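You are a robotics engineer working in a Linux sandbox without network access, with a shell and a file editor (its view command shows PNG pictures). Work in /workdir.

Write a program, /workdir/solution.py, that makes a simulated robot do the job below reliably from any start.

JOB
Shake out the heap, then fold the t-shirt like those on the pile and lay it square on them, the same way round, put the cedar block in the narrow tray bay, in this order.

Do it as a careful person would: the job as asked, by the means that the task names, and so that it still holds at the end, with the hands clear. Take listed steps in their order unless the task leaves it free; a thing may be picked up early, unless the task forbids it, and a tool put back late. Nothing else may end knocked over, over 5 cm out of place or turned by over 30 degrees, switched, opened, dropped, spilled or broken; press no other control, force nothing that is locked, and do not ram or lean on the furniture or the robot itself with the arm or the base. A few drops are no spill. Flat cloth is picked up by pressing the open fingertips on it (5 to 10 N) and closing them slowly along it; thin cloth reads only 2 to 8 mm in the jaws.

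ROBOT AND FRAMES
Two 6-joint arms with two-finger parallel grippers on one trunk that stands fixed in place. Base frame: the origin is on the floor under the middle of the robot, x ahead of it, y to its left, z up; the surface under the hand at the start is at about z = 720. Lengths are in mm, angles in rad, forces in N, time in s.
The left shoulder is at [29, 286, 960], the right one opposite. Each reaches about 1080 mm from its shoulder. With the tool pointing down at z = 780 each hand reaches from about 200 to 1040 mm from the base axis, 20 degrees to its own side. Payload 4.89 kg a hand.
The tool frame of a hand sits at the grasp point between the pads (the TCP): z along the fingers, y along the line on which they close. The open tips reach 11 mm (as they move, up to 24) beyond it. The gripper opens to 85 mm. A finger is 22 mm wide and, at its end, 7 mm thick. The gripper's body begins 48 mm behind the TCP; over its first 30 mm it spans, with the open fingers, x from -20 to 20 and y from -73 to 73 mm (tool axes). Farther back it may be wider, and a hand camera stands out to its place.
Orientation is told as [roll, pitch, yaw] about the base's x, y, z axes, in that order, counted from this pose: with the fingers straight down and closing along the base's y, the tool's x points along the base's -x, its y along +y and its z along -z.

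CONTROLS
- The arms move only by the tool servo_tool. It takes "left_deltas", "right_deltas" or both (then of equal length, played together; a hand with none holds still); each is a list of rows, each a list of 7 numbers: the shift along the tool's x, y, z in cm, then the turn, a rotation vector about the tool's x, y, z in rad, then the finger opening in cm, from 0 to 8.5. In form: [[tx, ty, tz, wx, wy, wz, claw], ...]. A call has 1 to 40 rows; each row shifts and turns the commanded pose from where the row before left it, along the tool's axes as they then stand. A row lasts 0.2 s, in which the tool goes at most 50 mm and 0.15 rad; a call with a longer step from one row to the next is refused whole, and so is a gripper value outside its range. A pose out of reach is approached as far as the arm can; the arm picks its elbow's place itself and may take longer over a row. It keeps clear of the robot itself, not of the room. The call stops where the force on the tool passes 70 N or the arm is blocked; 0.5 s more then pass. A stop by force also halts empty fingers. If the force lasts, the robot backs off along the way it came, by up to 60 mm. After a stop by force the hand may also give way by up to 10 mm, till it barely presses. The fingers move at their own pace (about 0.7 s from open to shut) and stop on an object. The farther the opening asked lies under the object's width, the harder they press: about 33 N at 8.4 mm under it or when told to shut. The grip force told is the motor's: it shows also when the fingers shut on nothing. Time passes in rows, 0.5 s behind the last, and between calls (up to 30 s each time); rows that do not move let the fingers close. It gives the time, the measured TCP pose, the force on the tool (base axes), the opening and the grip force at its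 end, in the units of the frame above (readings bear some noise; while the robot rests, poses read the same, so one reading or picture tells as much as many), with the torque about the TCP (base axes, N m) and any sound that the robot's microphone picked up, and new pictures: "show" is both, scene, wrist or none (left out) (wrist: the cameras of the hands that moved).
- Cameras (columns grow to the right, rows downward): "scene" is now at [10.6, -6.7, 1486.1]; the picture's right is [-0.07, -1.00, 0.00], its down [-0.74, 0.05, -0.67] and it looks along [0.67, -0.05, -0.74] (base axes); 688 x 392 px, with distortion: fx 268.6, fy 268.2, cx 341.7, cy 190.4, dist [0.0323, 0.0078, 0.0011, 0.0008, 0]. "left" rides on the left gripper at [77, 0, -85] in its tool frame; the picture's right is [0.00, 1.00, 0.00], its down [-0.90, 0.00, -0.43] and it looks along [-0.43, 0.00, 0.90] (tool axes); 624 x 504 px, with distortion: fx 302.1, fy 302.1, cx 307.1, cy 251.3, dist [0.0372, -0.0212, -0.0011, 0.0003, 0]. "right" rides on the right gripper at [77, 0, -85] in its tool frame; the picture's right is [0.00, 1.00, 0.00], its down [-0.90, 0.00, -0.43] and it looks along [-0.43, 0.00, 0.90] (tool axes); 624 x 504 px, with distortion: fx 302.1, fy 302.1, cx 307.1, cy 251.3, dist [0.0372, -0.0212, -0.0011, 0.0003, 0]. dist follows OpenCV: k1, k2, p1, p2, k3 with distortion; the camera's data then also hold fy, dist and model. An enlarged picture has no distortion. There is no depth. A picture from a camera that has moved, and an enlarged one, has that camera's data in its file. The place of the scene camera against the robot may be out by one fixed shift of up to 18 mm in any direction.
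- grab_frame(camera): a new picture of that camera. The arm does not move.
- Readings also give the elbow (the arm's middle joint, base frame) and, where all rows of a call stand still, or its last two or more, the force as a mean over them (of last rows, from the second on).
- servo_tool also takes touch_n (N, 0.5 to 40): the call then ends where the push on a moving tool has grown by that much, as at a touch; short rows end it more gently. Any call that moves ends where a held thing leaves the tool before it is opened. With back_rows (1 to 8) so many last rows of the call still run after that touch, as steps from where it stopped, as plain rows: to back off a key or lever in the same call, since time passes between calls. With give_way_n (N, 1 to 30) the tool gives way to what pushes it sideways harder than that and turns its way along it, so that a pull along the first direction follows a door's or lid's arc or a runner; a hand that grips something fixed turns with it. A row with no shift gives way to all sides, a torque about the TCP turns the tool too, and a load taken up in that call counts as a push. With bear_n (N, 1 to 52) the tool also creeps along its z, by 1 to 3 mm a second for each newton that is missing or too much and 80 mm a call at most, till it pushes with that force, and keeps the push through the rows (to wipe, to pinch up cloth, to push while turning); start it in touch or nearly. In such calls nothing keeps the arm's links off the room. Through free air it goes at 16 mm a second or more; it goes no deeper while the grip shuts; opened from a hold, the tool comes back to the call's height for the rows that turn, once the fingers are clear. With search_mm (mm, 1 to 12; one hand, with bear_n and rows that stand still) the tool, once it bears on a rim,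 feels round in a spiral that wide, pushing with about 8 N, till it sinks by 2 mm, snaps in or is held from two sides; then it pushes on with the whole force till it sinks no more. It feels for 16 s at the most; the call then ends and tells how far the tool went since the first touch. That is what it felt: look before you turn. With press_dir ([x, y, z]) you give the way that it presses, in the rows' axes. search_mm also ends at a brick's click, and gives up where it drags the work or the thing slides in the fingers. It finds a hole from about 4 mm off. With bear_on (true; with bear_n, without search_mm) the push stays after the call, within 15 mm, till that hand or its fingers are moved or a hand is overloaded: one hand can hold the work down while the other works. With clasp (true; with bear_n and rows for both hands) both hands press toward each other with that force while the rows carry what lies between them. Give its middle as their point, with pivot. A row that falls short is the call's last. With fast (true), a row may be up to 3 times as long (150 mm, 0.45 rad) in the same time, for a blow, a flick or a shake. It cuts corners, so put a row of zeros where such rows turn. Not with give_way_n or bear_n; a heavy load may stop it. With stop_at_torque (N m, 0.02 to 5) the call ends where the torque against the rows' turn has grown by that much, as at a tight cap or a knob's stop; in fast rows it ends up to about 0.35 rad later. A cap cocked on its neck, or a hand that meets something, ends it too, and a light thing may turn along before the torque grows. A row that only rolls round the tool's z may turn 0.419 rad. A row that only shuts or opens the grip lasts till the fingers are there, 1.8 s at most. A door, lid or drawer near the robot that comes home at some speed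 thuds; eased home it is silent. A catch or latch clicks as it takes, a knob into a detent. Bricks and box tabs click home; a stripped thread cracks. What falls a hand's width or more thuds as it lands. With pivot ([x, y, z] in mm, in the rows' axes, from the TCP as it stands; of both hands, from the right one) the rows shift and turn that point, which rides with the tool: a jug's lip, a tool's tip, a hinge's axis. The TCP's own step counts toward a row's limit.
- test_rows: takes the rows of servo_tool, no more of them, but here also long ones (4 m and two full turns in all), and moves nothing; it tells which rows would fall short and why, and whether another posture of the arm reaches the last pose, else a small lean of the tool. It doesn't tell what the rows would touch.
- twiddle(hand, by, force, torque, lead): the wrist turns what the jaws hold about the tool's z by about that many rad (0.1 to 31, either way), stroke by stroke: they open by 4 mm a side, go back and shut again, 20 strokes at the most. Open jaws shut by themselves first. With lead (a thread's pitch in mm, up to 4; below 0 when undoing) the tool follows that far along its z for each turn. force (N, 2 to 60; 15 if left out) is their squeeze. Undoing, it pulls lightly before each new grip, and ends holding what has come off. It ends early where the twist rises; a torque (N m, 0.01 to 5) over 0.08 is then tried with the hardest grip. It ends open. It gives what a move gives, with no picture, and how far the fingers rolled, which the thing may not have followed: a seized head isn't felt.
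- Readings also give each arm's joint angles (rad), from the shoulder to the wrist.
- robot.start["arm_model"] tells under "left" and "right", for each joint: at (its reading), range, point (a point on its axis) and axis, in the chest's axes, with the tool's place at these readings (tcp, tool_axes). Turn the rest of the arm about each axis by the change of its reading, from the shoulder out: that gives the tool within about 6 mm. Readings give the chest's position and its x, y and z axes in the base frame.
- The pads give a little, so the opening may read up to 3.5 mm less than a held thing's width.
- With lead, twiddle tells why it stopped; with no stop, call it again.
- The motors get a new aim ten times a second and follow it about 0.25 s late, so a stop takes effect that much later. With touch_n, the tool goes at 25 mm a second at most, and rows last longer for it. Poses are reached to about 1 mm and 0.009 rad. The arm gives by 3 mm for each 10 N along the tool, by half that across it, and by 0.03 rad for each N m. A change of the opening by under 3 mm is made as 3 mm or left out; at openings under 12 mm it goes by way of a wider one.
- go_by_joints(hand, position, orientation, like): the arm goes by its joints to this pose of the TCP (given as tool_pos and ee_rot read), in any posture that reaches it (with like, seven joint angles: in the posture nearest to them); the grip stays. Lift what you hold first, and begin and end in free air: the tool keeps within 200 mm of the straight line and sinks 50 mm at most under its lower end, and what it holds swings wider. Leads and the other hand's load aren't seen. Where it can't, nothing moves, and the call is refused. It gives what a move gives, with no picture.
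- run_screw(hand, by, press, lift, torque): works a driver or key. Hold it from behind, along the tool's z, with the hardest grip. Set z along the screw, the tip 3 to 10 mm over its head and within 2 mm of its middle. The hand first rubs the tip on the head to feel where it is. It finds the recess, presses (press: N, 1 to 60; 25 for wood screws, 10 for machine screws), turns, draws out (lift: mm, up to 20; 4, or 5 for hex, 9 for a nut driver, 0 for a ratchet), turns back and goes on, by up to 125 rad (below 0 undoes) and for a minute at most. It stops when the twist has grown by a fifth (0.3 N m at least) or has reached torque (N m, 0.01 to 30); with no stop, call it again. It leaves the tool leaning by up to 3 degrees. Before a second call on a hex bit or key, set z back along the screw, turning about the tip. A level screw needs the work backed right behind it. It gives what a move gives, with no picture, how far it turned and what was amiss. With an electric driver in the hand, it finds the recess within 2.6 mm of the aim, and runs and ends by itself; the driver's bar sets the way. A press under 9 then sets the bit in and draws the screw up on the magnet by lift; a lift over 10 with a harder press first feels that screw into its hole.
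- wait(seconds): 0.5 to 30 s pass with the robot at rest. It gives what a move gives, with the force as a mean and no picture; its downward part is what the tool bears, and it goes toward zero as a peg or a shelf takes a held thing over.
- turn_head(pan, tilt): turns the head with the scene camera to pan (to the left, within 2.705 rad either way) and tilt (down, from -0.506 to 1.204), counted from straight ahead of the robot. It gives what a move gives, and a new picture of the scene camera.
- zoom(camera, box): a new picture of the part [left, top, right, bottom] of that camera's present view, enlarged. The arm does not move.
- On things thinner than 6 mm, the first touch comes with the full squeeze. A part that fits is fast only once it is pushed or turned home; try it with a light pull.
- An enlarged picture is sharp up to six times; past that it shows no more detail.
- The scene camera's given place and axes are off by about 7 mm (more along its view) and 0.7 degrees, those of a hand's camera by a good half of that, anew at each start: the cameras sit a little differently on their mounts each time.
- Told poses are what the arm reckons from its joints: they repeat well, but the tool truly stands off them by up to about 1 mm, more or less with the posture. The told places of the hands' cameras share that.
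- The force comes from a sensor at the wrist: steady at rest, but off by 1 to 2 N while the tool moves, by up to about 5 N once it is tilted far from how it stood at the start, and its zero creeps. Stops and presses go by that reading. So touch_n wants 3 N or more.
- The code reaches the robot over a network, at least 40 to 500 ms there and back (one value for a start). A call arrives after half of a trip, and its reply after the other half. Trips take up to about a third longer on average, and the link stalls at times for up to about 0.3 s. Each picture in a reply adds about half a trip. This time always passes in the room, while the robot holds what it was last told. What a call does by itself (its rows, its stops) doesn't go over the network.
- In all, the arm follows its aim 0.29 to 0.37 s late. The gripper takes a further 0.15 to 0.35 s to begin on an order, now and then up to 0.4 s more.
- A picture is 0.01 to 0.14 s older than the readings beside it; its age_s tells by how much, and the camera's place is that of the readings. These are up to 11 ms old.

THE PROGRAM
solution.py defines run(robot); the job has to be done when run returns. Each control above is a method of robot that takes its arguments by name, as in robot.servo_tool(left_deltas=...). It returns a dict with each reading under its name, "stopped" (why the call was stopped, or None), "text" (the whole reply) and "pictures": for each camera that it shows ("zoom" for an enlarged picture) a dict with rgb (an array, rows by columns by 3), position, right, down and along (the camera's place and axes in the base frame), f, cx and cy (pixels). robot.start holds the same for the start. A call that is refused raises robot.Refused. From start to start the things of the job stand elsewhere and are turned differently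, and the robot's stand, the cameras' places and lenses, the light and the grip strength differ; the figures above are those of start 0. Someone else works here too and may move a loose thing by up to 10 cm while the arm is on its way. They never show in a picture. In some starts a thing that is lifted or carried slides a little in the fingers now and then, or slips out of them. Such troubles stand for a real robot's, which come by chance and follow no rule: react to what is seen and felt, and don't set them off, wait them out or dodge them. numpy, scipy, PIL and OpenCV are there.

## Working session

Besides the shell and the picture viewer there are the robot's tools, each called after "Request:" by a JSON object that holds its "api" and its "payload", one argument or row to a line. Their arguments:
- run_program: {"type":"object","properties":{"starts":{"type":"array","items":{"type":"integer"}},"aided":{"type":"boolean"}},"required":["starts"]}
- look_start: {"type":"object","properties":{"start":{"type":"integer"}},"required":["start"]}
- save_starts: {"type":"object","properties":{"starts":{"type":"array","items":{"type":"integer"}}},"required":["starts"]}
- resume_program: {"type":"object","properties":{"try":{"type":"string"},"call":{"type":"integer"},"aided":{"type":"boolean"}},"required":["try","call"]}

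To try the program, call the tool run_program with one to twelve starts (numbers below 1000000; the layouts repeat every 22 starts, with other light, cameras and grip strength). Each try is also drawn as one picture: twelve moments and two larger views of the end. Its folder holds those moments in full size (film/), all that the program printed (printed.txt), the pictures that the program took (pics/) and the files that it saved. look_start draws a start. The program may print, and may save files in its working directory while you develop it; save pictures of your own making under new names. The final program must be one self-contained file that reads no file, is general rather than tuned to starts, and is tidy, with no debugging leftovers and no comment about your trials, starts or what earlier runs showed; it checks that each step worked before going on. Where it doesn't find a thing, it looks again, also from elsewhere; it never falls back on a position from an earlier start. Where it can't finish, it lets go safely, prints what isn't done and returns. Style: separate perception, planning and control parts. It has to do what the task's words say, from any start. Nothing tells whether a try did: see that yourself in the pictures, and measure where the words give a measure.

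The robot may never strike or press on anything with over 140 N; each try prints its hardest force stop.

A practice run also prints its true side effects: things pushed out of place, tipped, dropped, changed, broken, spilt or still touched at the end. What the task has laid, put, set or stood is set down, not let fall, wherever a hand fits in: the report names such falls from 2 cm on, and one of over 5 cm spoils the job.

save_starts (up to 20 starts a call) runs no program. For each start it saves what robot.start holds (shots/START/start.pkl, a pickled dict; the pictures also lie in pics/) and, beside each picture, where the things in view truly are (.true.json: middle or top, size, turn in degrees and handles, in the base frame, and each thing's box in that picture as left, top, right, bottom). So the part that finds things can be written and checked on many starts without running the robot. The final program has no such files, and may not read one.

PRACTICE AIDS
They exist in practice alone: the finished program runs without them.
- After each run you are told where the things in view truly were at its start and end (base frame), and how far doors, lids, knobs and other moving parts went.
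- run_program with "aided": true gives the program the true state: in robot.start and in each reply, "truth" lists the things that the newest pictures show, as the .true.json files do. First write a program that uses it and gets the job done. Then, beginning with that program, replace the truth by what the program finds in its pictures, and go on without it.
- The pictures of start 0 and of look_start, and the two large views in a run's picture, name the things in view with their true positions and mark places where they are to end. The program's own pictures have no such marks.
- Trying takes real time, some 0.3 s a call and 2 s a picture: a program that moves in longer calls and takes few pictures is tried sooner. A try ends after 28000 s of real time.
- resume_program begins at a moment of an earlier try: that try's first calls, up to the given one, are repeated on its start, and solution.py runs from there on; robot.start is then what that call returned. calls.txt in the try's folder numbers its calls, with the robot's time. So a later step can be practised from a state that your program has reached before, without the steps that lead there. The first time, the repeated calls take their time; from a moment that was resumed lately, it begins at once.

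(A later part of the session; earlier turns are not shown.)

```bash
cd /workdir; sed -n 1,340p src/e_job.py
```

```text
# ---------------------------------------------------------------- the job

class Workplace:
    """Where things are: the table, the tray with its pile, the block, and the place chosen for the shirt."""

    def __init__(self, arms, eyes):
        self.arms, self.eyes = arms, eyes
        self.mat, self.heap, rough_pile = self.glance()
        arms.mat = self.mat
        self.calibrate()
        self.table = table_of(self.mat)
        self.pile = Box(rough_pile, 0.0)
        self.look_at_pile()
        self.work = choose_work_frame(self.mat, self.tray, self.block)
        self.ahead = -heading(self.work.angle)
        self.across = left_of(self.ahead)
        self.middle = self.work.world((230, 0))
        self.lane = choose_lane(self.work, self.table)
        arms.rest = rests_beside(self.lane.origin)
        eyes.turn_head(angle_of(self.middle))

    def glance(self):
        """Finds mat, heap and pile roughly with the scene camera, clearing its view and turning it if need be."""
        picture = self.arms.robot.start["pictures"]["scene"]
        for pan in (0.0, -0.6, 0.6, None):
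            mat = find_mat(TopView([picture], (600, 0), 1100, 4.0))
            if mat:
                gains = self.eyes.gains["scene"] = grey_gains([picture], mat)
                places = find_heap_and_pile(TopView([balanced(picture, gains)], (600, 0), 1100, 4.0), mat)
                if places:
                    return mat.facing(angle_of(places[1] - mat.origin) + np.pi / 2), *places
            if pan is None:
                raise Trouble("the mat, the heap and the pile were not all found")
            self.arms.travel({hand: REST[hand].but(point=REST[hand].point + (-100, 60 * SIDE[hand], 0)) for hand in HANDS})
            picture = self.eyes.turn_head(pan)

    def calibrate(self):
        """Finds the colour cast and the mount error of each hand's camera, and with them the mat's true place."""
        eyes = self.eyes
        raw = [picture for poses in calibration_poses(self.mat.origin) if poses for picture in eyes.from_poses(poses)]
        for hand in {picture["hand"] for picture in raw}:
            eyes.gains[hand] = grey_gains([picture for picture in raw if picture["hand"] == hand], self.mat)
        pictures = [eyes.corrected(picture) for picture in raw]
        seen = find_mat(TopView(pictures[:2], self.mat.origin, 340))
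        eyes.errors, self.mat = calibrate_on_mat(pictures, seen.facing(self.mat.angle) if seen else self.mat)
        self.block = None
        self.notice_block([eyes.corrected(picture) for picture in raw])

    def notice_block(self, pictures):
        """Keeps the block's place up to date from pictures that happen to show it."""
        blocks = (find_block(TopView([picture], self.mat.origin, 560), table_of(self.mat)) for picture in pictures)
        self.block = next(filter(None, blocks), self.block)

    def pile_views(self):
        """Views of the pile from straight above, then from higher up and from both sides."""
        near = self.pile.origin
        for height, aside in ((440, 0), (520, 60), (520, -60)):
            pose = look_pose("right", near + aside * left_of(unit(near - SHOULDER["right"][:2])), height)
            yield TopView(self.eyes.from_poses({"right": pose}), near, 340, 1.0)

    def look_at_pile(self):
        for view in self.pile_views():
            pile = find_pile(view, self.pile.origin)
            tray = pile and find_tray(view, pile)
            if tray:
                self.pile, self.tray = pile, tray
                return
        raise Trouble("the pile on its tray was not found")

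    def look_at_tray(self):
        """Finds the tray again, whatever lies on its pile. Returns the view that showed it."""
        for view in self.pile_views():
            top = find_pile(view, self.pile.origin)
            tray = find_tray(view, self.pile) or (top and find_tray(view, top))
            if tray:
                self.move_tray(tray)
                return view
        raise Trouble("the tray was not found")

    def move_tray(self, tray):
        self.pile, self.tray = self.pile.carried(self.tray, tray), tray

    def look_at_cloth(self, near):
        """The shirt on the table, seen whole."""
        cloth = None
        for _ in range(3):
            pictures = self.eyes.over(near)
            self.notice_block(pictures)
            cloth = find_cloth(TopView(pictures, near, 560), self.table, self.tray)
            if cloth and not cloth.cut_off:
                break
            near = cloth.centre if cloth else self.middle + 0.5 * (self.middle - near)
        if cloth is None:
            raise Trouble("the shirt is not on the table")
        return cloth

    def can_pinch(self, xy):
        """Whether fingertips at this spot stand on the table, clear of the tray and the block."""
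        return self.table.distance(xy) < -8 and all(box.distance(xy) > 30 for box in (self.tray, self.block) if box)


class Spreader:
    """Shakes the heap out till the shirt lies flat, print down, hem toward the robot.

    Hung from any point, its lowest end is a corner; laid out from two corners, it shows its sleeves; laid out from
    the sleeves, it shows its hem; and laid out from the hem, it lies flat.
    """
    ROUNDS = 16

    def __init__(self, arms, eyes, place):
        self.arms, self.eyes, self.place = arms, eyes, place
        self.released, self.laid_by, self.hem_lays = None, None, 0

    def spread(self, near):
        self.released, self.laid_by, self.hem_lays = None, None, 0
        for _ in range(self.ROUNDS):
            cloth = self.place.look_at_cloth(near)
            fit = ShirtFit(cloth)
            flat = fit.flat()
            if self.is_ready(cloth, flat):
                return cloth, measure_flat(cloth, flat.frame)[0]
            creased = fit.creased(self.released) if self.released and self.laid_by != "hem" else None
            near, released, last = self.place.middle, self.released or [], self.laid_by
            self.released = self.laid_by = None
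            try:
                self.improve(cloth, creased if creased and creased.misfit < flat.misfit - 0.1 else flat, released, last)
            except Trouble as trouble:
                print(f"spreading goes on after: {trouble}")
                self.put_down()
        raise Trouble("the shirt could not be spread flat")

    def is_ready(self, cloth, flat):
        if flat.misfit > 0.3 or abs(wrap(flat.frame.angle - self.place.work.angle)) > 0.35 or cloth.shows_print():
            return False
        return measure_flat(cloth, flat.frame)[1] < min(18 + 4 * self.hem_lays, 34)

    def open_pairs(self, cloth, lie, released, last):
        """The pairs of places that the hands could take, best first, each with the part of the shirt that it is."""
        if lie.misfit > (0.25 if lie.crease else 0.7 if last == "hem" else 0.45) or (last == "hem" and self.hem_lays % 3 == 0):
            return []
        sleeves, hem = ([lie.open_corner(cloth, CORNERS[part] * (1, side), released) for side in (1, -1)]
                        for part in ("sleeves", "hem"))
        pairs = [("sleeves", sleeves if lie.crease else lie.flanks(cloth)), ("hem", hem)]
        if last == "sleeves" or (not lie.crease and cloth.shows_print()):
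            pairs.reverse()
        pairs.append(("sleeves", [tip or lie.open_shoulder(cloth, side) for tip, side in zip(sleeves, (1, -1))]))
        return [(part, tips) for part, tips in pairs if all(tips)]

    def improve(self, cloth, lie, released, last):
        """Takes the sleeves or the hem's corners if they lie in the open, or else finds corners by letting the shirt hang."""
        for part, tips in self.open_pairs(cloth, lie, released, last):
            if self.take_pair(tips, by_hem=part == "hem"):
                self.lay_by_hem() if part == "hem" else self.lay_away()
                self.laid_by = part
                return
        if cloth.area < 38000:
            holder = self.take_heap(cloth)
            self.trail(holder, 270, 850)
            holder = self.take_tail(holder, keep=False)
        else:
            holder = self.take_tip(cloth, released)
        self.trail(holder, 340, 895)
        self.take_tail(holder, keep=True)
        self.lay_away()

    def put_down(self):
        """Lowers whatever is still held onto the middle of the work place and lets go."""
        arms, middle = self.arms, self.place.lane.origin
        for hand in HANDS:
            if arms.pose[hand].opening == 0 and (hand not in arms.holding or arms.is_empty(hand)):
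                arms.let_go([hand])
        if len(arms.holding) == 2 and min(arms.pose[hand].point[2] for hand in HANDS) > 850:
            arms.let_go([max(HANDS, key=lambda hand: distance_from(hand, middle))])
        if len(arms.holding) == 1:
            hand = min(arms.holding)
            now = arms.pose[hand]
            yaw = now.yaw + wrap(bearing(hand, middle) - bearing(hand, now.xy))
            arms.travel({OTHER[hand]: arms.rest[OTHER[hand]]})
            arms.move({hand: now.but(point=at_height(now.xy, max(now.point[2], 1030)))},
                      {hand: Pose(at_height(middle, 1270), yaw)}, {hand: Pose(at_height(middle, 790), yaw)})
        if arms.holding:
            arms.let_go(list(arms.holding), 50.0)

    def take_heap(self, cloth):
        """Grabs the top of the heap, lower each time that the fingers shut on nothing."""
        arms = self.arms
        hand = min(HANDS, key=lambda h: distance_from(h, cloth.centre) - 60 * (h == "right"))
        deepest = cloth.view.grid[cloth.gaps < 0.8 * cloth.gaps.min()].mean(axis=0)
        low = pinch_pose(hand, deepest, left_of(heading(bearing(hand, deepest))), opening=40.0)
        if low is None:
            raise Trouble("the heap is out of reach")
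        for height in (62, 35, 12):
            arms.travel({hand: low.raised(150), OTHER[hand]: arms.rest[OTHER[hand]]})
            arms.go({hand: low.raised(height)})
            arms.grip([hand], 0.0)
            if not arms.is_empty(hand):
                arms.holding.add(hand)
                return hand
            arms.grip([hand], 40.0)
        raise Trouble("the fingers found no hold on the heap")

    def corner_pinch(self, hand, tip):
        xy = tip[0] + 17 * tip[1]
        return pinch_pose(hand, xy, left_of(tip[1])) if self.place.can_pinch(xy) else None

    def take_tip(self, cloth, released):
        """Pinches the corner that sticks out most, rather not one that was just let go."""
        choices = [(tip[2] + effort({hand: pose}) / 8000 - norm(tip[0] - cloth.centre) / 2000
                    + 0.3 * any(norm(tip[0] - xy) < 90 for xy in released), hand, pose)
                   for tip in cloth.tips() for hand in HANDS for pose in [self.corner_pinch(hand, tip)] if pose]
        if not choices:
            return self.take_heap(cloth)
        _, hand, pose = min(choices, key=lambda choice: choice[0])
        self.arms.travel({OTHER[hand]: self.arms.rest[OTHER[hand]], hand: pose.raised(70)})
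        if not self.arms.pinch({hand: pose}):
            raise Trouble("a corner was missed")
        return hand

    def trail(self, hand, aside, z):
        """Lets the shirt hang from one hand, shakes it, and lays it out sideways with its lowest end in the open."""
        arms, lane = self.arms, self.place.lane
        way, line, now = SIDE[hand] * heading(lane.angle), lane.origin, arms.pose[hand]
        yaw = now.yaw - wrap(now.yaw - bearing(hand, line), np.pi) * 0.5
        high = Pose(at_height(line - 160 * way, 1275), yaw)
        arms.go({hand: now.but(point=at_height(now.xy + 0.25 * (high.xy - now.xy), 1030)), OTHER[hand]: arms.rest[OTHER[hand]]},
                {hand: high})
        arms.shake(at_height(70 * way, -20))
        arms.go({hand: Pose(at_height(line + aside * way, z), yaw, -0.35 * way)})

    def take_tail(self, holder, keep):
        """The free hand pinches the far end of what the holder has laid out."""
        arms, place, hand = self.arms, self.place, OTHER[holder]
        way = SIDE[holder] * heading(place.lane.angle)
        near = place.lane.origin - 40 * way
        for _ in range(3):
            pose = look_pose(hand, near, 470, usable_yaw(hand, near, angle_of(way), angle_of(way)))
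            cloth = find_cloth(TopView(self.eyes.from_poses({hand: pose}), near, 420), place.table, place.tray)
            tips = sorted(cloth.tips() if cloth else [], key=lambda tip: 150 * tip[2] - norm(tip[0] - arms.pose[holder].xy))
            poses = [pose for pose in (self.corner_pinch(hand, tip) for tip in tips[:2])
                     if pose and clearance({**arms.pose, hand: pose}) > 0]
            if not poses:
                now = arms.pose[holder]
                arms.go({holder: now.but(point=at_height(now.xy + 50 * way, max(now.point[2] - 50, 810)), lean=-0.6 * way)})
            elif arms.pinch({hand: poses[0]}):
                if not keep:
                    arms.go({hand: arms.pose[hand].raised(120)})
                    arms.let_go([holder], 60.0)
                return hand
        raise Trouble("the end of the shirt could not be pinched")

    def take_pair(self, tips, by_hem):
        """Pinches two corners, each with the hand that suits it. Returns False where no hands can."""
        choices = []
        for left, right in (tips, tips[::-1]):
            chord, poses = unit(left[0] - right[0]), {}
            for hand, tip in zip(HANDS, (left, right)):
                poses[hand] = self.corner_pinch(hand, tip)
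                if by_hem and poses[hand]:
                    poses[hand] = pinch_pose(hand, tip[0] + 18 * tip[1], left_of(chord), angle_of(chord) - np.pi * (hand == "left"))
            choices.append((effort(poses) + 400 * (1 - chord @ self.place.across), poses))
        price, poses = min(choices, key=lambda choice: choice[0])
        if np.isinf(price):
            return False
        if not self.arms.pinch(poses):
            raise Trouble("a corner was missed")
        return True

    def abreast(self, u, z, span, lean=0.0):
        """Both hands side by side over the work place."""
        place = self.place
        return chord_poses(self.arms.pose, place.work.world((u, 0)), z, place.across, span, lean * place.ahead)

    def hang(self, u, z, widest, lean=0.0):
        """Lifts the shirt with both hands, pulls it taut and shakes it. Returns the hands' distance."""
        arms = self.arms
        span = min(norm(arms.pose["left"].xy - arms.pose["right"].xy), widest - 30)
        up = {hand: arms.pose[hand].but(point=at_height(arms.pose[hand].xy, 900)) for hand in HANDS}
        arms.go(up, self.abreast(u, z, span, lean))
        span = arms.pull_taut(widest)
        arms.shake(at_height(-45 * self.place.ahead, -25))
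        return span

    def release(self):
        self.released = [self.arms.pose[hand].xy + 15 * self.arms.pose[hand].axes[:2, 2] for hand in HANDS]
        self.arms.let_go(HANDS)

    def lay_toward_robot(self, span):
        z = TABLE_Z + HEM_U + 15
        for u in range(0, 250, 10):
            poses = self.abreast(u, z, span, 0.8)
            if all(reaches(hand, leaned_to_reach(hand, pose, most=1.3), EASY_STRETCH + 5) for hand, pose in poses.items()):
                break
        self.arms.go(poses, self.abreast(u + HEM_U, TABLE_Z + 32, span, 0.8))
        self.release()

    def lay_away(self):
        """Lays the shirt out from two corners, which end on the far side."""
        span = self.hang(330, 1195, 570)
        self.arms.go(*(self.abreast(u, z, span) for u, z in ((485, 1195), (430, 1075), (70, TABLE_Z + 36))))
        self.release()

    def lay_by_hem(self):
        """Lays the shirt flat from its hem's corners, first changing hands if it would land print up."""
        arms = self.arms
        for changed in (False, True):
            span = self.hang(200, 1225, 380, 0.6)
            left, right = (arms.pose[hand].point + 20 * arms.pose[hand].axes[:, 2] for hand in HANDS)
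            picture = self.eyes.close_up(self.eyes.scene(), (left + right) / 2 - (0, 0, 270), 260)
            if changed or abs(span - 320) > 45 or hangs_print_toward(picture, left, right):
                break
            self.change_hands(span)
        self.lay_toward_robot(span)
        self.hem_lays += 1

    def change_hands(self, span):
        """Sets the hem down pointing at the robot, and takes each corner with the other hand."""
        place, arms = self.place, self.arms
        middle, line = choose_changing_place(place.work, place.table, place.tray, span), place.ahead
        if middle is None:
            arms.let_go([min(HANDS, key=lambda hand: distance_from(hand, place.lane.origin))])
            raise Trouble("the shirt hangs the wrong way round")
        arms.go(*plan_hand_change(dict(arms.pose), middle, line, span))
        self.release()
        cloth = place.look_at_cloth(middle + 110 * place.across)
        tips = [cloth.tip_near(xy, 110) for xy in self.released[::-1]]
        self.released = None
        if not all(tips):
            raise Trouble("the hem's corners were lost from sight")
        poses = {hand: pinch_pose(hand, tip + 18 * inward, place.across, angle_of(line))
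                 for hand, (tip, inward, _) in zip(HANDS, tips)}
        if np.isinf(effort(poses)) or not arms.pinch(poses):
            raise Trouble("the hem's corners could not be taken")


class Folder:
    """Folds the flat shirt into a packet: both sides onto the back, then the hem up to the collar."""

    def __init__(self, arms, place):
        self.arms, self.place = arms, place
```

```bash
cd /workdir; sed -n 340,650p src/e_job.py
```

```text
    def fold(self, cloth, frame):
        """Returns the packet, directed from its fold to its collar."""
        outside = self.place.table.distance(frame.world([(HEM_U, BODY_V), (HEM_U, -BODY_V)])).max() + 15
        if outside > 0:
            self.slide(frame, [(115, -120), (115, 120)], -(outside + 15) * heading(frame.angle))
            cloth = self.place.look_at_cloth(frame.world((230, 0)))
            frame = measure_flat(cloth, ShirtFit(cloth).flat().frame)[0]
        for side in (-1, 1):
            self.fold_side(cloth, frame, side)
            cloth = self.place.look_at_cloth(frame.world((230, 0)))
            if side < 0:
                frame = ShirtFit(cloth).refined(Lie(frame, Frame(np.array([230.0, side * FOLD_V]), side * np.pi / 2))).frame
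        for _ in range(2):
            strip = measure_folded(cloth, frame.angle + np.pi)
            if worst_bulge(cloth, strip)[1] > 13:
                self.tuck_in(cloth, strip)
                cloth = self.place.look_at_cloth(strip.origin)
        strip = self.checked(cloth, frame.angle + np.pi, HEM_U + 8, "strip")
        self.fold_across(cloth, strip)
        return self.checked(self.place.look_at_cloth(strip.origin), strip.angle, PILE_SIZE[0], "packet")

    @staticmethod
    def checked(cloth, angle, length, name):
        box = measure_folded(cloth, angle)
        if (abs(box.length - length) > 28 or abs(box.width - PILE_SIZE[1]) > 28 or box.distance(cloth.outline).max() > 28
                or cloth.area < 0.85 * box.length * box.width):
            raise Trouble(f"the {name} is out of shape")
        return box

    def tuck_in(self, cloth, strip):
        """Turns what sticks out at a side over onto the strip."""
        spot, over = worst_bulge(cloth, strip)
        out = np.sign(strip.local(spot)[1]) * left_of(heading(strip.angle))
        hand = min(HANDS, key=lambda h: distance_from(h, spot))
        pose = pinch_pose(hand, spot - 6 * out, out, None, 26.0)
        if pose is None:
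            return
        self.arms.clear_for([hand])
        if self.arms.pinch({hand: pose}):
            end = at_height(spot - (over + 40) * out, TABLE_Z + 16)
            self.arms.go(*({hand: at} for at in fold_arc(hand, pose, end, 30.0, 0.3 * out, 6)))
            self.arms.let_go([hand])

    def slide(self, frame, spots, shift):
        """Drags the shirt over the table under lightly pressing fingertips."""
        arms = self.arms
        poses, ends = ({hand: pinch_pose(hand, xy, left_of(heading(bearing(hand, xy))), opening=30.0)
                        for hand, xy in zip(HANDS, frame.world(spots) + share * shift)} for share in (0, 1))
        if np.isinf(effort(poses) + effort(ends)):
            raise Trouble("the shirt cannot be slid onto the table")
        arms.press(poses, 3.5)
        arms.go({hand: ends[hand].raised(arms.pose[hand].point[2] - poses[hand].point[2] - 1) for hand in HANDS}, shift=15.0)

    def fold_side(self, cloth, frame, side):
        """Turns a sleeve and that side of the body over onto the back."""
        out = side * left_of(heading(frame.angle))
        edges = [cloth.edge_along(frame.world((u, 0)), out) for u in range(80, 171, 5)]
        tip = max(edges, key=lambda xy: xy @ out - 0.25 * abs(frame.local(xy)[0] - 140))
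        sleeve = tip + (SIDE_INSET + 6) * unit(cloth.points[np.linalg.norm(cloth.points - tip, axis=1) < 40].mean(axis=0) - tip)
        hem = cloth.edge_along(frame.world((SIDE_HEM_U, 0)), out) - SIDE_INSET * out
        for poses, legs in plan_side_fold(frame, side, sleeve, hem):
            self.arms.clear_for(poses)
            if not self.arms.pinch(poses, deeper=-6 * out):
                raise Trouble("a side of the shirt could not be pinched")
            self.arms.go(*legs)
            self.arms.let_go(list(poses))

    def fold_across(self, cloth, strip):
        """Brings the hem up to the collar, first drawing the strip nearer if the collar is out of reach."""
        arms, up = self.arms, heading(strip.angle)
        poses = {hand: pinch_pose(hand, cloth.edge_along(strip.world((0, 78 * SIDE[hand])), -up) + CROSS_INSET * up, up,
                                  strip.angle - SIDE[hand] * np.pi / 2, CROSS_OPENING) for hand in HANDS}
        if np.isinf(effort(poses)) or not arms.pinch(poses, 2.0, 7 * up):
            raise Trouble("the hem could not be pinched")
        starts = dict(arms.pose)
        drawn, ends = plan_cross_ends(strip)
        if drawn:
            starts = {hand: pose.but(point=pose.point + at_height(-drawn * up, 20)) for hand, pose in starts.items()}
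            arms.go({hand: arms.pose[hand].raised(20) for hand in HANDS}, starts, shift=25.0)
        arcs = {hand: fold_arc(hand, starts[hand], ends[hand], CROSS_LIFT * strip.length / 2, -CROSS_LEAN * up, 18) for hand in HANDS}
        arms.go(*({hand: arcs[hand][k] for hand in HANDS} for k in range(18)))
        arms.let_go(HANDS)


class Stacker:
    """Lays the packet on the pile with both hands. For that the tray is slid near, and afterwards back to its place."""

    def __init__(self, arms, eyes, place):
        self.arms, self.eyes, self.place = arms, eyes, place
        self.home = self.way_back = None

    def stack(self, packet):
        """Returns the shirt's flaws on the pile."""
        place = self.place
        place.look_at_pile()
        stations, twist = TrayTrip(place.mat, place.tray, place.pile, packet, place.block).plan()
        if self.home is None or norm(self.home.origin - place.tray.origin) > 35:
            self.home = place.tray
        home = replace(self.home, angle=place.tray.angle + wrap(self.home.angle - place.tray.angle))
        self.way_back = [home], twist
        self.slide_tray(stations, twist)
        self.way_back = stations[:0:-1] + [home], twist
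        place.look_at_pile()
        self.lay(packet)
        self.arms.travel({"left": self.arms.rest["left"]})
        return measure_stack(next(place.pile_views()), place.pile)

    def lay(self, packet):
        arms = self.arms
        if not arms.pinch(packet_pinches(packet), 5.0, 4 * heading(packet.angle)):
            raise Trouble("the folded shirt could not be pinched")
        legs = plan_lay(dict(arms.pose), self.place.pile, packet.length)[1]
        if legs is None:
            raise Trouble("the pile is out of the hands' reach")
        arms.go(*legs, shift=30.0)
        arms.let_go(HANDS, 36.0)

    def take_off(self):
        """Pinches the shirt on the pile to take it off again. Returns whether the fingers hold it."""
        arms, pile = self.arms, self.place.pile
        pose = pinch_pose("right", pile.origin, left_of(heading(bearing("right", pile.origin))))
        return pose is not None and arms.pinch({"right": pose.raised(PILE_Z - TABLE_Z + 6)}, deeper=np.zeros(2))

    def hold_tray(self, angle, twist):
        """Takes the tray, which stands at about this angle, by the outer wall of its bay. Returns the tray."""
        arms = self.arms
        for _ in range(3):
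            tray = replace(self.place.tray, angle=angle + wrap(self.place.tray.angle - angle))
            hold = tray_hold(tray, twist).but(opening=28.0)
            arms.travel({"left": arms.rest["left"], "right": hold.raised(90)})
            if not arms.move({"right": hold.raised(40)}) and not arms.move({"right": hold}, touch_n=8.0):
                arms.grip(["right"], 0.0)
                if 1.2 < arms.gap("right") < 6:
                    arms.holding.add("right")
                    return tray
            arms.let_go(["right"])
            self.place.look_at_tray()
        raise Trouble("the tray's wall was missed")

    def slide_tray(self, stations, twist):
        """Slides the tray, which stands near the first station, through the others."""
        arms, tray = self.arms, self.hold_tray(stations[0].angle, twist)
        stations = [tray] + (stations[1:] or stations)
        way = [at for a, b in zip(stations, stations[1:]) for at in between(a, b)]
        try:
            arms.go(*({"right": tray_hold(at, twist)} for at in way))
        finally:
            angle = arms.pose["right"].yaw - twist
            self.place.move_tray(replace(tray, origin=arms.pose["right"].xy - TRAY_HOLD[0] * heading(angle), angle=angle))
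            arms.let_go(["right"])

    def return_tray(self):
        """Slides the tray back the way it came, and sees that it stands where it stood."""
        if self.way_back:
            stations, twist = self.way_back
            for _ in range(3):
                self.slide_tray(stations, twist)
                self.place.look_at_tray()
                tray, stations = self.place.tray, stations[-1:]
                if norm(tray.origin - stations[0].origin) < 20 and abs(wrap(tray.angle - stations[0].angle)) < 0.15:
                    self.way_back = None
                    return
            raise Trouble("the tray is not back in its place")


class BlockMover:
    """Moves the cedar block, carrying it just over the table."""

    def __init__(self, arms, eyes, place):
        self.arms, self.eyes, self.place = arms, eyes, place
        self.parked = {**arms.rest, "left": LEFT_PARKED}

    def make_room(self):
        """Sets the block aside if it lies where the shirt is to be spread."""
        place = self.place
        if gap_to_shirt(place.block, place.work) < 15:
            spot = choose_parking(place.block, place.work, place.table, place.tray, place.heap)
            self.bring(lambda block: norm(block.origin - spot) < 60,
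                       lambda: self.carry("right", [(spot, self.arms.pose["right"].yaw)]), "out of the shirt's way")

    def put_in_bay(self):
        self.bring(lambda block: bay_of(self.place.tray).distance(block.corners()).max() < 7, self.carry_to_bay, "in the narrow bay")

    def bring(self, is_there, carry, where):
        """Takes the block and has the right hand carry it, till a picture shows it there."""
        for _ in range(8):
            block = self.find()
            if is_there(block):
                return
            hand = "right" if distance_from("right", block.origin) < UPRIGHT_REACH else "left"
            try:
                self.take(hand, block)
                carry() if hand == "right" else self.pass_on()
                self.set_down(hand)
            except Trouble as trouble:
                print(f"the block is tried again after: {trouble}")
                self.set_down(hand)
                self.place.look_at_tray()
        raise Trouble(f"the block is not {where}")

    def find(self):
        """Looks where the block was last, then over the rest of the table."""
        place = self.place
        spots = [place.mat.world(at) for at in ((-110, 220), (-90, -60), (-90, -380), (150, 180), (150, -200))]
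        for spot, height in [(place.block.origin, 330)] * bool(place.block) + [(spot, 480) for spot in spots]:
            hand = "right" if distance_from("right", spot) < max(distance_from("left", spot), 880) else "left"
            pose = look_pose(hand, spot, height)
            if pose:
                self.arms.travel({hand: pose, OTHER[hand]: self.parked[OTHER[hand]]})
                block = find_block(TopView([self.eyes.from_hand(hand)], spot, 400, 1.5), place.table, TABLE_Z + 2)
                if block:
                    place.block = block
                    return block
        raise Trouble("the block was not found")

    def take(self, hand, block):
        """Hovers till a last picture shows the block right under the fingers, then grips its ends."""
        arms, place = self.arms, self.place
        for _ in range(4):
            hold = block_hold(hand, block, place.tray.angle if hand == "right" else None)
            arms.travel({hand: hold.raised(105), OTHER[hand]: self.parked[OTHER[hand]]})
            seen = find_block(TopView([self.eyes.from_hand(hand)], block.origin, 200, 1.0), place.table)
            if seen is None or distance_from(hand, seen.origin) > UPRIGHT_REACH + 8:
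                raise Trouble("the block is not where it was")
            moved, block = norm(seen.origin - block.origin), seen
            place.block = block
            if moved < 12:
                break
        hold = block_hold(hand, block, hold.yaw).raised(4 * (place.tray.distance(block.origin) < 0))
        arms.go({hand: hold.raised(32)})
        if arms.move({hand: hold}, touch_n=6.0):
            raise Trouble("the fingers met something on the way down to the block")
        arms.grip([hand], BLOCK_SIZE[0] - 14)
        if not self.is_held(hand):
            raise Trouble("the fingers did not close on the block's ends")
        arms.holding.add(hand)

    def is_held(self, hand):
        return abs(self.arms.gap(hand) - BLOCK_SIZE[0]) < 8

    def carry(self, hand, stops):
        """Carries the block through these places and yaws."""
        arms, start = self.arms, self.arms.pose[hand]
        stops = [(start.xy, start.yaw)] + stops
        arms.go(*({hand: start.but(point=at_height(xy, BLOCK_HOLD_Z + BLOCK_LIFT), yaw=yaw)} for xy, yaw in stops), shift=30.0)
        if not self.is_held(hand):
            raise Trouble("the block slipped out of the fingers")

    def pass_on(self):
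        """The left hand carries the block to where the right one can take it."""
        self.carry("left", [(self.place.mat.world((-110, 60)), self.arms.pose["left"].yaw)])

    def carry_to_bay(self):
        place, arms = self.place, self.arms
        bay, spot = bay_of(place.tray), place_in_bay(place.tray)
        yaw = usable_yaw("right", spot, place.tray.angle, place.tray.angle)
        stops = [bay.world((bay.length / 2 + 70, 0)), spot] if place.tray.distance(arms.pose["right"].xy) > 30 else [spot]
        self.carry("right", [(xy, yaw) for xy in stops])

    def set_down(self, hand):
        """Lowers the block till it stands, opens the fingers and lifts them clear."""
        arms = self.arms
        if hand in arms.holding:
            self.place.block = Box(arms.pose[hand].xy, arms.pose[hand].yaw + np.pi / 2, *BLOCK_SIZE[:2])
            if self.is_held(hand):
                arms.move({hand: arms.pose[hand].but(point=at_height(arms.pose[hand].xy, BLOCK_HOLD_Z - 5))}, shift=4.0, touch_n=4.0)
        arms.let_go([hand], 85.0)


def put_shirt_on_pile(arms, eyes, place, limits=(0.88, 0.95, 1.0, np.inf)):
    """Spreads, folds and stacks the shirt, and begins again where its worst flaw is over that attempt's limit."""
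    spreader, folder, stacker = Spreader(arms, eyes, place), Folder(arms, place), Stacker(arms, eyes, place)
    near = place.heap
    for limit in limits:
        try:
            flaws = stacker.stack(folder.fold(*spreader.spread(near)))
            worst = max(flaws, key=flaws.get)
            if flaws[worst] > limit and stacker.take_off():
                raise Trouble(f"it does not lie neatly on the pile ({worst})")
        except Trouble as trouble:
            print(f"this attempt at the shirt ends: {trouble}")
            spreader.put_down()
            stacker.return_tray()
            near = place.middle
            continue
        stacker.return_tray()
        if flaws[worst] > 1:
            print(f"not done: the shirt is on the pile, but does not lie as neatly as asked ({worst})")
        return
    raise Trouble("the shirt is not on the pile, and the block is not in the bay")


def run(robot):
    arms = Arms(robot)
    eyes = Eyes(robot, arms)
    try:
        place = Workplace(arms, eyes)
        mover = BlockMover(arms, eyes, place)
        mover.make_room()
        put_shirt_on_pile(arms, eyes, place)
        mover.put_in_bay()
    except (Trouble, robot.Refused) as trouble:
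        print(f"not done: {trouble}")
    arms.withdraw()
```

```bash
cd /workdir; cat src/b_see.py
```

```text
# ---------------------------------------------------------------- perception

FINGER_SHADES = [np.array([(0, 400), (160, 303), (212, 303), (212, 375), (165, 504), (0, 504)]),
                 np.array([(624, 400), (464, 303), (402, 303), (402, 375), (450, 504), (624, 504)])]


def project(picture, points):
    """Pixels of points in the base frame."""
    offset = points - np.asarray(picture["position"], float)
    depth = np.maximum(offset @ np.asarray(picture["along"], float), 1e-3)
    x, y = offset @ np.asarray(picture["right"], float) / depth, offset @ np.asarray(picture["down"], float) / depth
    if picture.get("dist") is not None:
        k1, k2, p1, p2, k3 = picture["dist"]
        r2 = np.minimum(x * x + y * y, 3.0)
        k = 1 + r2 * (k1 + r2 * (k2 + r2 * k3))
        x, y = x * k + 2 * p1 * x * y + p2 * (r2 + 2 * x * x), y * k + p1 * (r2 + 2 * y * y) + 2 * p2 * x * y
    return np.stack([picture["cx"] + picture["f"] * x, picture["cy"] + picture.get("fy", picture["f"]) * y], -1)


def sample(picture, points):
    """Colours at a grid of points, and which of them the picture shows; open fingers hide a part of a hand's."""
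    pixels = np.clip(project(picture, points), -1e4, 1e4).astype(np.float32)
    free = np.ones(picture["rgb"].shape[:2], np.uint8)
    if picture.get("hand"):
        cv2.fillPoly(free, FINGER_SHADES, 0)
    colours = cv2.remap(np.ascontiguousarray(picture["rgb"]), pixels, None, cv2.INTER_LINEAR, None, cv2.BORDER_REPLICATE)
    return colours, cv2.remap(free, pixels, None, cv2.INTER_NEAREST) > 0


def tints(colours):
    """Red against green and blue against green, both free of brightness."""
    red, green, blue = np.moveaxis(cv2.GaussianBlur(colours.astype(np.float32), (0, 0), 0.8), -1, 0)
    return (red - green) / (red + green + 12), (blue - green) / (blue + green + 12)


def is_cloth(colours):
    """Pink, which pales where the picture is overexposed."""
    red, blue = tints(colours)
    return ((red > 0.115) & (blue > -0.025)) | ((colours[..., 0] > 242) & (red > 0.035) & (blue > 0.02) & (red + blue > 0.08))


def is_ink(colours, cloth):
    """The dark parts of the print, told from the brightness of the cloth in this mask."""
    red = cv2.GaussianBlur(colours[..., 0], (0, 0), 0.8)
    return red < 0.58 * np.median(red[cloth])


def is_mat(colours):
    red, blue = tints(colours)
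    return (red + blue < -0.11) & (red < -0.02)


def is_wood(colours):
    red, blue = tints(colours)
    return (red > 0.09) & (blue < -0.035)


class TopView:
    """Pictures laid onto a square of the table: columns run along x, rows along y."""

    def __init__(self, pictures, centre, reach, cell=2.0):
        self.pictures, self.cell = pictures, cell
        self.corner = np.asarray(centre, float) - reach
        steps = np.arange(0, 2 * reach, cell)
        self.grid = self.corner + np.stack(np.meshgrid(steps, steps), -1)

    def layer(self, picture, z):
        return sample(picture, np.dstack([self.grid, np.full(self.grid.shape[:2], z)]))

    def footprint(self, test, heights):
        """Where all pictures that show a spot agree on the colour at all these heights, and what is shown at all."""
        agreed, shown = np.ones(self.grid.shape[:2], bool), np.zeros(self.grid.shape[:2], bool)
        for picture in self.pictures:
            for z in heights:
                colours, free = self.layer(picture, z)
                agreed &= test(colours) | ~free
                shown |= free
        return agreed & shown, shown

    def blobs(self, mask, least_area):
        """The connected parts of a mask, largest first."""
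        count, labels, stats, _ = cv2.connectedComponentsWithStats(mask.astype(np.uint8))
        areas = stats[:, cv2.CC_STAT_AREA] * self.cell ** 2
        return [labels == k for k in sorted(range(1, count), key=lambda k: -areas[k]) if areas[k] >= least_area]

    def read(self, image, points):
        cells = (np.asarray(points, float) - self.corner) / self.cell
        return map_coordinates(image, [cells[..., 1], cells[..., 0]], order=1, mode="nearest")


def is_cut_off(mask, shown):
    border = np.pad(~shown[1:-1, 1:-1], 1, constant_values=True)
    return bool((cv2.dilate(mask.astype(np.uint8), np.ones((5, 5))) & border).sum() > 10)


def solid_area(mask, cell):
    """The area of a mask without its thin lines."""
    return float(cv2.morphologyEx(mask.astype(np.uint8), cv2.MORPH_OPEN, np.ones((4, 4))).sum()) * cell ** 2


def find_mat(view):
    """The rectangle of the mat, however it is turned."""
    points = np.zeros((0, 2))
    for part in view.blobs(view.footprint(is_mat, [TABLE_Z])[0], 1500):
        box = box_around(np.vstack([points, view.grid[part]]))
        if max(box.length, box.width) < MAT_SIZE[0] + 25 and min(box.length, box.width) < MAT_SIZE[1] + 25:
            points = np.vstack([points, view.grid[part]])
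    mat = box_around(points) if len(points) else None
    return mat if mat and min(mat.length, mat.width) > MAT_SIZE[1] - 35 else None


def grey_gains(pictures, mat):
    """The factors for red, green and blue that make the table beside the mat grey in one camera's pictures."""
    samples = []
    for picture in pictures:
        view = TopView([picture], mat.origin, 360, 4.0)
        colours, free = view.layer(picture, TABLE_Z)
        bare = free & (np.abs(mat.distance(view.grid) - 45) < 30) & ~is_cloth(colours) & ~is_mat(colours)
        samples.append(colours[bare & (colours.max(axis=2) < 250) & (colours.min(axis=2) > 40)].astype(float))
    samples = np.vstack(samples)
    return np.clip(np.median(samples[:, :1] / samples, axis=0), 0.7, 1.4) if len(samples) > 200 else np.ones(3)


def balanced(picture, gains):
    return dict(picture, rgb=np.clip(picture["rgb"] * gains + 0.5, 0, 255).astype(np.uint8))


def camera_axes(picture):
    return np.array([picture[name] for name in ("right", "down", "along")], float)


def remounted(picture, error):
    """The picture with its camera shifted and turned by a mount error, told in the camera's own axes."""
    axes = camera_axes(picture)
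    right, down, along = Rotation.from_rotvec(error[3:]).as_matrix().T @ axes
    return dict(picture, position=np.asarray(picture["position"], float) + error[:3] @ axes,
                right=right, down=down, along=along)


def calibrate_on_mat(pictures, mat):
    """The mount errors of the hands' cameras that make all their pictures agree on the mat, and that mat."""
    sightings = []
    for picture in pictures:
        view = TopView([picture], mat.origin, 340, 1.5)
        colours, free = view.layer(picture, TABLE_Z)
        green = is_mat(colours).astype(np.uint8)
        hidden = cv2.dilate((~free | is_cloth(colours) | is_wood(colours)).astype(np.uint8), np.ones((17, 17)))
        edge = (green > cv2.erode(green, np.ones((3, 3)))) & (hidden == 0) & (np.abs(mat.distance(view.grid)) < 20)
        points = view.grid[edge][::4]
        rays = (np.c_[points, np.full(len(points), TABLE_Z)] - picture["position"]) @ camera_axes(picture).T
        sightings.append((picture, rays))
    spread = np.tile([4.0, 4.0, 4.0, 0.007, 0.007, 0.007], 2)

    def build(x):
        errors = dict(zip(HANDS, (x[:12] * spread).reshape(2, 6)))
        return errors, Box(mat.origin + x[12:14], mat.angle + x[14] / 200, mat.length + x[15], mat.width + x[16])

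    def misses(x):
        errors, box = build(x)
        result = [x[:12], x[12:] / 20]
        for picture, rays in sightings:
            true = remounted(picture, errors[picture["hand"]])
            ways = rays @ camera_axes(true)
            hits = true["position"] + ways * ((TABLE_Z - true["position"][2]) / ways[:, 2:])
            off = box.distance(hits[:, :2])
            result.append(0.3 * off / (1 + (off / 3) ** 2) ** 0.25)
        return np.concatenate(result)

    return build(least_squares(misses, np.zeros(17), max_nfev=40).x)


def find_heap_and_pile(view, mat):
    """Rough places of the two patches of cloth near the mat; the heap is the nearer one."""
    parts = view.blobs(binary_fill_holes(view.footprint(is_cloth, [TABLE_Z + 40])[0]), 5000)
    places = sorted((view.grid[part].mean(axis=0) for part in parts), key=lambda p: norm(p - mat.origin))
    places = [p for p in places if norm(p - mat.origin) < 700]
    return places[:2] if len(places) > 1 else None


def find_pile(view, near, top_z=PILE_Z):
    """The pile's top shirt, directed from its print to its collar."""
    cloth, shown = view.footprint(is_cloth, [top_z - 8])
    closed = cv2.morphologyEx(cloth.astype(np.uint8), cv2.MORPH_CLOSE, np.ones((int(16 / view.cell),) * 2))
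    parts = view.blobs(binary_fill_holes(closed), 25000)
    if not parts:
        return None
    part = min(parts, key=lambda p: norm(view.grid[p].mean(axis=0) - near))
    pile = box_around(view.grid[part])
    printed = (pile.distance(view.grid) < -22) & is_ink(view.layer(view.pictures[0], top_z)[0], part)
    if is_cut_off(part, shown) or printed.sum() * view.cell ** 2 < 400:
        return None
    return pile.facing(angle_of(pile.origin - view.grid[printed].mean(axis=0)))


def find_tray(view, pile):
    """The tray under the pile, directed away from its narrow bay, from the bright lines of rim and divider."""
    colours, _ = view.layer(view.pictures[0], TRAY_RIM_Z)
    light = cv2.GaussianBlur(np.log(colours.min(axis=2).astype(np.float32) + 10), (0, 0), 0.8 / view.cell)
    ridge = np.minimum(cv2.morphologyEx(light, cv2.MORPH_TOPHAT, np.ones((int(9 / view.cell),) * 2)), 0.15)
    ridge = cv2.GaussianBlur(ridge, (0, 0), 1.2 / view.cell)
    ridge[is_cloth(colours)] = 0
    x, y = TRAY_SIZE[0] / 2 - 2, TRAY_SIZE[1] / 2 - 2
    divider = np.linspace((BAY_WIDTH / 2 + 2 - BAY_OFFSET, -y), (BAY_WIDTH / 2 + 2 - BAY_OFFSET, y), 40)
    lines = np.vstack([outline_points(rectangle((-x, x), (-y, y)), 6), divider])

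    def dimness(place):
        return -view.read(ridge, Frame(place[:2], place[2] / 150).world(lines)).mean()

    guesses = [np.r_[pile.world((-end * along, across)), 150 * (pile.angle + turn + (end < 0) * np.pi)]
               for end in (1, -1) for along in range(4, 50, 3) for across in range(-18, 19, 3)
               for turn in np.arange(-0.08, 0.081, 0.02)]
    start = min(guesses, key=dimness)
    best = minimize(dimness, start, method="Nelder-Mead", options={"initial_simplex": start + 2 * np.eye(4, 3)})
    return Box(best.x[:2], wrap(best.x[2] / 150), *TRAY_SIZE) if best.fun < -0.035 else None


def find_block(view, within, foot_z=TABLE_Z):
    """The block's footprint, with its length along its direction."""
    wood, shown = view.footprint(is_wood, [foot_z + 2, foot_z + BLOCK_SIZE[2] - 2])
    for part in view.blobs(wood & (within.distance(view.grid) < 0), 700):
        block = box_around(view.grid[part])
        block = block if block.length > block.width else block.facing(block.angle + np.pi / 2)
        if abs(block.length - BLOCK_SIZE[0]) < 18 and abs(block.width - BLOCK_SIZE[1]) < 15 and not is_cut_off(part, shown):
            return block
    return None


class Cloth:
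    """The loose shirt as seen from above."""

    def __init__(self, view, mask, cut_off):
        self.view, self.mask, self.cut_off = view, mask, cut_off
        self.points = view.grid[mask]
        self.centre, self.area = self.points.mean(axis=0), len(self.points) * view.cell ** 2
        contour = max(cv2.findContours(mask.astype(np.uint8), cv2.RETR_EXTERNAL, cv2.CHAIN_APPROX_NONE)[0], key=len)
        self.outline = outline_points(view.corner + contour[:, 0] * view.cell, 3.0)
        outside, inside = (cv2.distanceTransform(m.astype(np.uint8), cv2.DIST_L2, 5) for m in (~mask, mask))
        self.gaps = (outside - inside) * view.cell

    def gap(self, points):
        """How far points lie off the cloth; below zero on it."""
        return self.view.read(self.gaps, points)

    def shows_print(self):
        ink = self.view.footprint(lambda colours: is_ink(colours, self.mask), [TABLE_Z + 5])[0]
        return solid_area(ink & (self.gaps < -40), self.view.cell) > 500

    def tips(self, radius=45.0):
        """Corners that stick out: (place, direction into the cloth, share of a disc there that is cloth)."""
        size = 2 * int(radius / self.view.cell) + 1
        disc = cv2.getStructuringElement(cv2.MORPH_ELLIPSE, (size, size)).astype(np.float32)
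        shares = self.view.read(cv2.filter2D(self.mask.astype(np.float32), -1, disc / disc.sum()), self.outline)
        lowest = np.min([np.roll(shares, k) for k in range(-10, 11)], axis=0)
        found = []
        for k in np.flatnonzero((shares <= lowest) & (shares < 0.42)):
            tip = self.outline[k]
            near = self.points[np.linalg.norm(self.points - tip, axis=1) < radius]
            found.append((tip, unit(near.mean(axis=0) - tip), float(shares[k])))
        return found

    def tip_near(self, place, within):
        tips = [tip for tip in self.tips() if norm(tip[0] - place) < within]
        return min(tips, key=lambda tip: norm(tip[0] - place)) if tips else None

    def edge_along(self, start, direction, span=330.0):
        """Where the cloth ends on the way from a point on it in this direction."""
        way = start + np.arange(0, span)[:, None] * direction
        on = np.flatnonzero(self.gap(way) < 0)
        return way[on[-1]] if len(on) else start


def measure_flat(cloth, frame):
    """The shirt's frame as its sides and hem give it, and the worst flaw in the outline of its body."""
    def edges(stations, way):
        return frame.local([cloth.edge_along(frame.world(at), heading(frame.angle + way)) for at in stations])

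    along, across = np.arange(230.0, 431, 20), np.arange(-120.0, 121, 20)
    for _ in range(2):
        left, right = (edges([(u, 0) for u in along], way)[:, 1] for way in (np.pi / 2, -np.pi / 2))
        hem, top = (edges([(230, v) for v in across], way)[:, 0] for way in (0, np.pi))
        slope, offset = np.polyfit(along, (left + right) / 2, 1)
        frame = Frame(frame.world((np.median(hem) - HEM_U, offset)), frame.angle + slope)
    shoulders = np.interp(np.abs(across), HALF_SHIRT[:3, 1], HALF_SHIRT[:3, 0])
    return frame, float(np.abs(np.r_[left - right - 2 * BODY_V, hem - HEM_U, top - shoulders]).max())


def measure_folded(cloth, angle):
    """The rectangle of folded cloth without what sticks out of it, directed near the angle."""
    box = box_around(cloth.points).facing(angle)
    for _ in range(2):
        along, across = np.linspace(-0.4, 0.4, 17) * box.length, np.linspace(-0.35, 0.35, 9) * box.width
        left, right, front, back = (box.local([cloth.edge_along(box.world(at), heading(box.angle + way)) for at in stations])
                                    for stations, way in ((np.outer(along, (1, 0)), np.pi / 2), (np.outer(along, (1, 0)), -np.pi / 2),
                                                          (np.outer(across, (0, 1)), 0), (np.outer(across, (0, 1)), np.pi)))
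        slope, offset, *_ = theilslopes((left + right)[:, 1] / 2, along)
        ends = np.percentile(front[:, 0], 80), np.median(back[:, 0])
        box = Box(box.world((np.mean(ends), offset)), box.angle + slope, ends[0] - ends[1], float(np.median((left - right)[:, 1])))
    return box


def worst_bulge(cloth, box):
    """The point of the outline that sticks out most over the long sides of a box, and by how much."""
    over = np.abs(box.local(cloth.outline)[:, 1]) - box.width / 2
    return cloth.outline[np.argmax(over)], float(over.max())


def measure_creases(view, colours, top, circle):
    """How much shadow lies in grooves on a folded shirt, between its collar and the printed circle in this frame."""
    light = cv2.GaussianBlur(np.log(colours[..., 1].astype(np.float32) + 5), (0, 0), 2.0)
    grooves = cv2.morphologyEx(light, cv2.MORPH_BLACKHAT, cv2.getStructuringElement(cv2.MORPH_ELLIPSE, (21, 21)))
    u, v = np.moveaxis(circle.local(view.grid), -1, 0)
    plain = (top.gaps < -9) & (u > 0) & (np.hypot(u, v) > 86) & ((u < 115) | (np.abs(v) > 80))
    return float(np.maximum(grooves - 0.05, 0)[plain].sum())


def measure_stack(view, pile):
    """The flaws of the shirt on top of the pile, each as a share of what is allowed."""
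    frame, colours = Box(pile.origin, pile.angle, *PILE_SIZE), view.layer(view.pictures[0], PILE_Z + 15)[0]
    cloth = binary_fill_holes(is_cloth(colours) & (frame.distance(view.grid) < 90))
    parts = view.blobs(cv2.morphologyEx(cloth.astype(np.uint8), cv2.MORPH_OPEN, np.ones((9, 9))), 25000)
    ink = (frame.distance(view.grid) < -15) & (frame.local(view.grid)[..., 0] < 40) & (is_ink(colours, parts[0]) if parts else False)
    marks = view.blobs(cv2.morphologyEx(ink.astype(np.uint8), cv2.MORPH_OPEN, np.ones((9, 9))), 500)
    if not marks:
        return {"print": np.inf}
    top, mark = Cloth(view, parts[0], False), Frame(view.grid[marks[0]].mean(axis=0), pile.angle)
    low, high = frame.local(top.outline).min(axis=0), frame.local(top.outline).max(axis=0)
    return {"edges": np.abs(np.array([-low, high]) - np.divide(PILE_SIZE, 2)).max() / 25,
            "size": np.abs(high - low - PILE_SIZE).max() / 25,
            "sticking out": worst_bulge(top, measure_folded(top, pile.angle))[1] / 15,
            "print": np.abs(frame.local(mark.origin) - PRINT_PLACE).max() / 28,
            "creases": measure_creases(view, colours, top, Frame(mark.world(CIRCLE_PLACE), pile.angle)) / 200}


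def find_cloth(view, table, tray):
    plain, shown = view.footprint(is_cloth, [TABLE_Z + 3])
    plain &= (table.distance(view.grid) < 60) & (tray.distance(view.grid) > 4)
    closed = cv2.morphologyEx(plain.astype(np.uint8), cv2.MORPH_CLOSE, np.ones((4, 4)), borderValue=0)
    parts = view.blobs(binary_fill_holes(np.roll(closed, (-1, -1), (0, 1))), 6000)
    return Cloth(view, parts[0], is_cut_off(parts[0], shown)) if parts else None


def hangs_print_toward(picture, left, right):
    """Whether the shirt that hangs by its hem between these two points shows its print to this camera."""
    across, drop = np.meshgrid(np.arange(-170, 170, 2.0), np.arange(80, 420, 2.0))
    points = (left + right) / 2 + across[..., None] * unit(left - right) - drop[..., None] * np.array([0, 0, 1])
    colours = sample(picture, points)[0]
    cloth, red = binary_fill_holes(is_cloth(colours)), tints(colours)[0]
    return cloth.any() and solid_area(cloth & is_ink(colours, cloth) & (red < 0.6 * np.median(red[cloth])), 2.0) > 200


@dataclass(frozen=True)
class Lie:
    """How the shirt lies: flat in this frame, but for the part beyond a crease, which is turned over."""
    frame: Frame
    crease: Frame = None
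    misfit: float = 0.0

    def beyond(self, points):
        return self.crease.local(points)[..., 0] if self.crease else np.full(np.shape(points)[:-1], -1.0)

    def place(self, points):
        """Where points of the flat shirt lie."""
        points = np.asarray(points, float)
        if self.crease:
            points = points - 2 * np.maximum(self.beyond(points), 0)[..., None] * heading(self.crease.angle)
        return self.frame.world(points)

    def layers(self):
        """The outlines of the flat part and of the turned one."""
        beyond, result = self.beyond(SHIRT), []
        for sign in (-1, 1):
            kept = []
            for k in range(len(SHIRT)):
                if sign * beyond[k] * sign * beyond[k - 1] < 0:
                    kept.append(SHIRT[k - 1] + (SHIRT[k] - SHIRT[k - 1]) * beyond[k - 1] / (beyond[k - 1] - beyond[k]))
                if sign * beyond[k] >= 0:
                    kept.append(SHIRT[k])
            result.append(self.place(kept) if len(kept) > 2 else None)
        return result

    def open_corner(self, cloth, point, released):
        """The tip of the cloth that is this corner of the shirt, unless the other layer hides it."""
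        place, beyond = self.place(point), float(self.beyond(point))
        if not self.crease:
            return cloth.tip_near(place, 100)
        ends = [xy for xy in released if norm(xy - place) < 130]
        if ends and abs(beyond) < 85:
            return cloth.tip_near(ends[0], 65)
        return None if self.is_doubled(point) else cloth.tip_near(place, 65)

    def flanks(self, cloth):
        """Told like tips: the two edges of the flat shirt low on its sleeves, from where it hangs short and even."""
        outs = [side * left_of(heading(self.frame.angle)) for side in (1, -1)]
        return [(cloth.edge_along(self.frame.world((160, 0)), out), -out, 0.5) for out in outs]

    def is_doubled(self, point, margin=22.0):
        """Whether the other layer lies over, under or close to this point of the shirt."""
        other = self.layers()[int(self.beyond(point) < 0)]
        return other is not None and cv2.pointPolygonTest(other.astype(np.float32), tuple(self.place(point)), True) > -margin

    def open_shoulder(self, cloth, side):
        """Told like a tip: the outermost place on the shoulder seam of that side where the cloth lies by itself."""
        for v in range(250, 90, -10):
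            seam = np.array([np.interp(v, HALF_SHIRT[:4, 1], HALF_SHIRT[:4, 0]), side * v])
            inward = np.array([0.86, -0.51 * side])
            inside, edge = self.place([seam + 50 * inward, seam])
            if not self.is_doubled(seam + 15 * inward, 30.0) and norm(edge - inside) > 49:
                seen = cloth.edge_along(inside, unit(edge - inside), 110)
                return (seen, unit(inside - edge), 0.5) if norm(seen - edge) < 35 else None
        return None


class ShirtFit:
    """Fits the shirt's pattern, flat or with one crease, to the outline of the cloth."""
    CELL = 4.0

    def __init__(self, cloth):
        self.cloth = cloth
        self.corner = cloth.centre - 460
        steps = np.arange(0, 920, self.CELL)
        gaps = cloth.gap(self.corner + np.stack(np.meshgrid(steps, steps), -1))
        self.price = (np.sign(gaps) * np.minimum(1 + np.abs(gaps) / 25, 3)).astype(np.float32)
        self.all_missed = -float(self.price[gaps < 0].sum())

    def misfit(self, lie):
        """The area where pattern and cloth differ, counted more the deeper it is, as a share of the cloth's."""
        drawn = np.zeros(self.price.shape, np.uint8)
        for layer in lie.layers():
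            if layer is not None:
                cv2.fillPoly(drawn, [np.round((layer - self.corner) / self.CELL * 16).astype(np.int32)], 255, cv2.LINE_AA, 4)
        return (float((self.price * drawn).sum()) / 255 + self.all_missed) * self.CELL ** 2 / self.cloth.area

    def refined(self, lie):
        middle = np.array([220.0, 0.0])

        def build(x):
            angle = lie.frame.angle + x[2] / 200
            frame = Frame(lie.frame.world(middle) + x[:2] - Frame(np.zeros(2), angle).world(middle), angle)
            crease = lie.crease and Frame(lie.crease.world((x[3], 0)), lie.crease.angle + x[4] / 200)
            return Lie(frame, crease)

        count = 5 if lie.crease else 3
        best = minimize(lambda x: self.misfit(build(x)), np.zeros(count), method="Nelder-Mead",
                        options={"initial_simplex": 14 * np.eye(count + 1, count), "xatol": 0.7, "fatol": 1e-3})
        return replace(build(best.x), misfit=best.fun)

    def centred(self, lie):
        middle = np.mean(np.vstack([outline_points(x, 20) for x in lie.layers() if x is not None]), axis=0)
        return replace(lie, frame=Frame(lie.frame.origin + self.cloth.outline.mean(axis=0) - middle, lie.frame.angle))

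    def flat(self):
        guesses = [self.centred(Lie(Frame(np.zeros(2), a))) for a in np.arange(0, 2 * np.pi, np.pi / 18)]
        return min(map(self.refined, sorted(guesses, key=self.misfit)[:3]), key=lambda lie: lie.misfit)

    def creased(self, held):
        """The best lie with a crease between the two places where the hands let go."""
        rim, span, guesses = outline_points(SHIRT, 18), norm(held[1] - held[0]), []
        middle = (held[0] + held[1]) / 2
        toward = np.sign(left_of(held[1] - held[0]) @ (self.cloth.centre - middle))
        for a in rim:
            for b in rim[np.abs(np.linalg.norm(rim - a, axis=1) - min(span + 15, 530)) < 34]:
                angle = angle_of(held[1] - held[0]) - angle_of(b - a)
                crease = Frame((a + b) / 2, angle_of(-toward * left_of(b - a)))
                if crease.local((230.0, 0.0))[0] < 25:
                    guesses.append(Lie(Frame(middle - Frame(np.zeros(2), angle).world((a + b) / 2), angle), crease))
        best = []
        for guess in sorted(guesses, key=self.misfit):
            if len(best) < 6 and all(abs(wrap(guess.frame.angle - b.frame.angle)) > 0.3 for b in best):
                best.append(guess)
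        return min(map(self.refined, best), key=lambda lie: lie.misfit) if best else None
```

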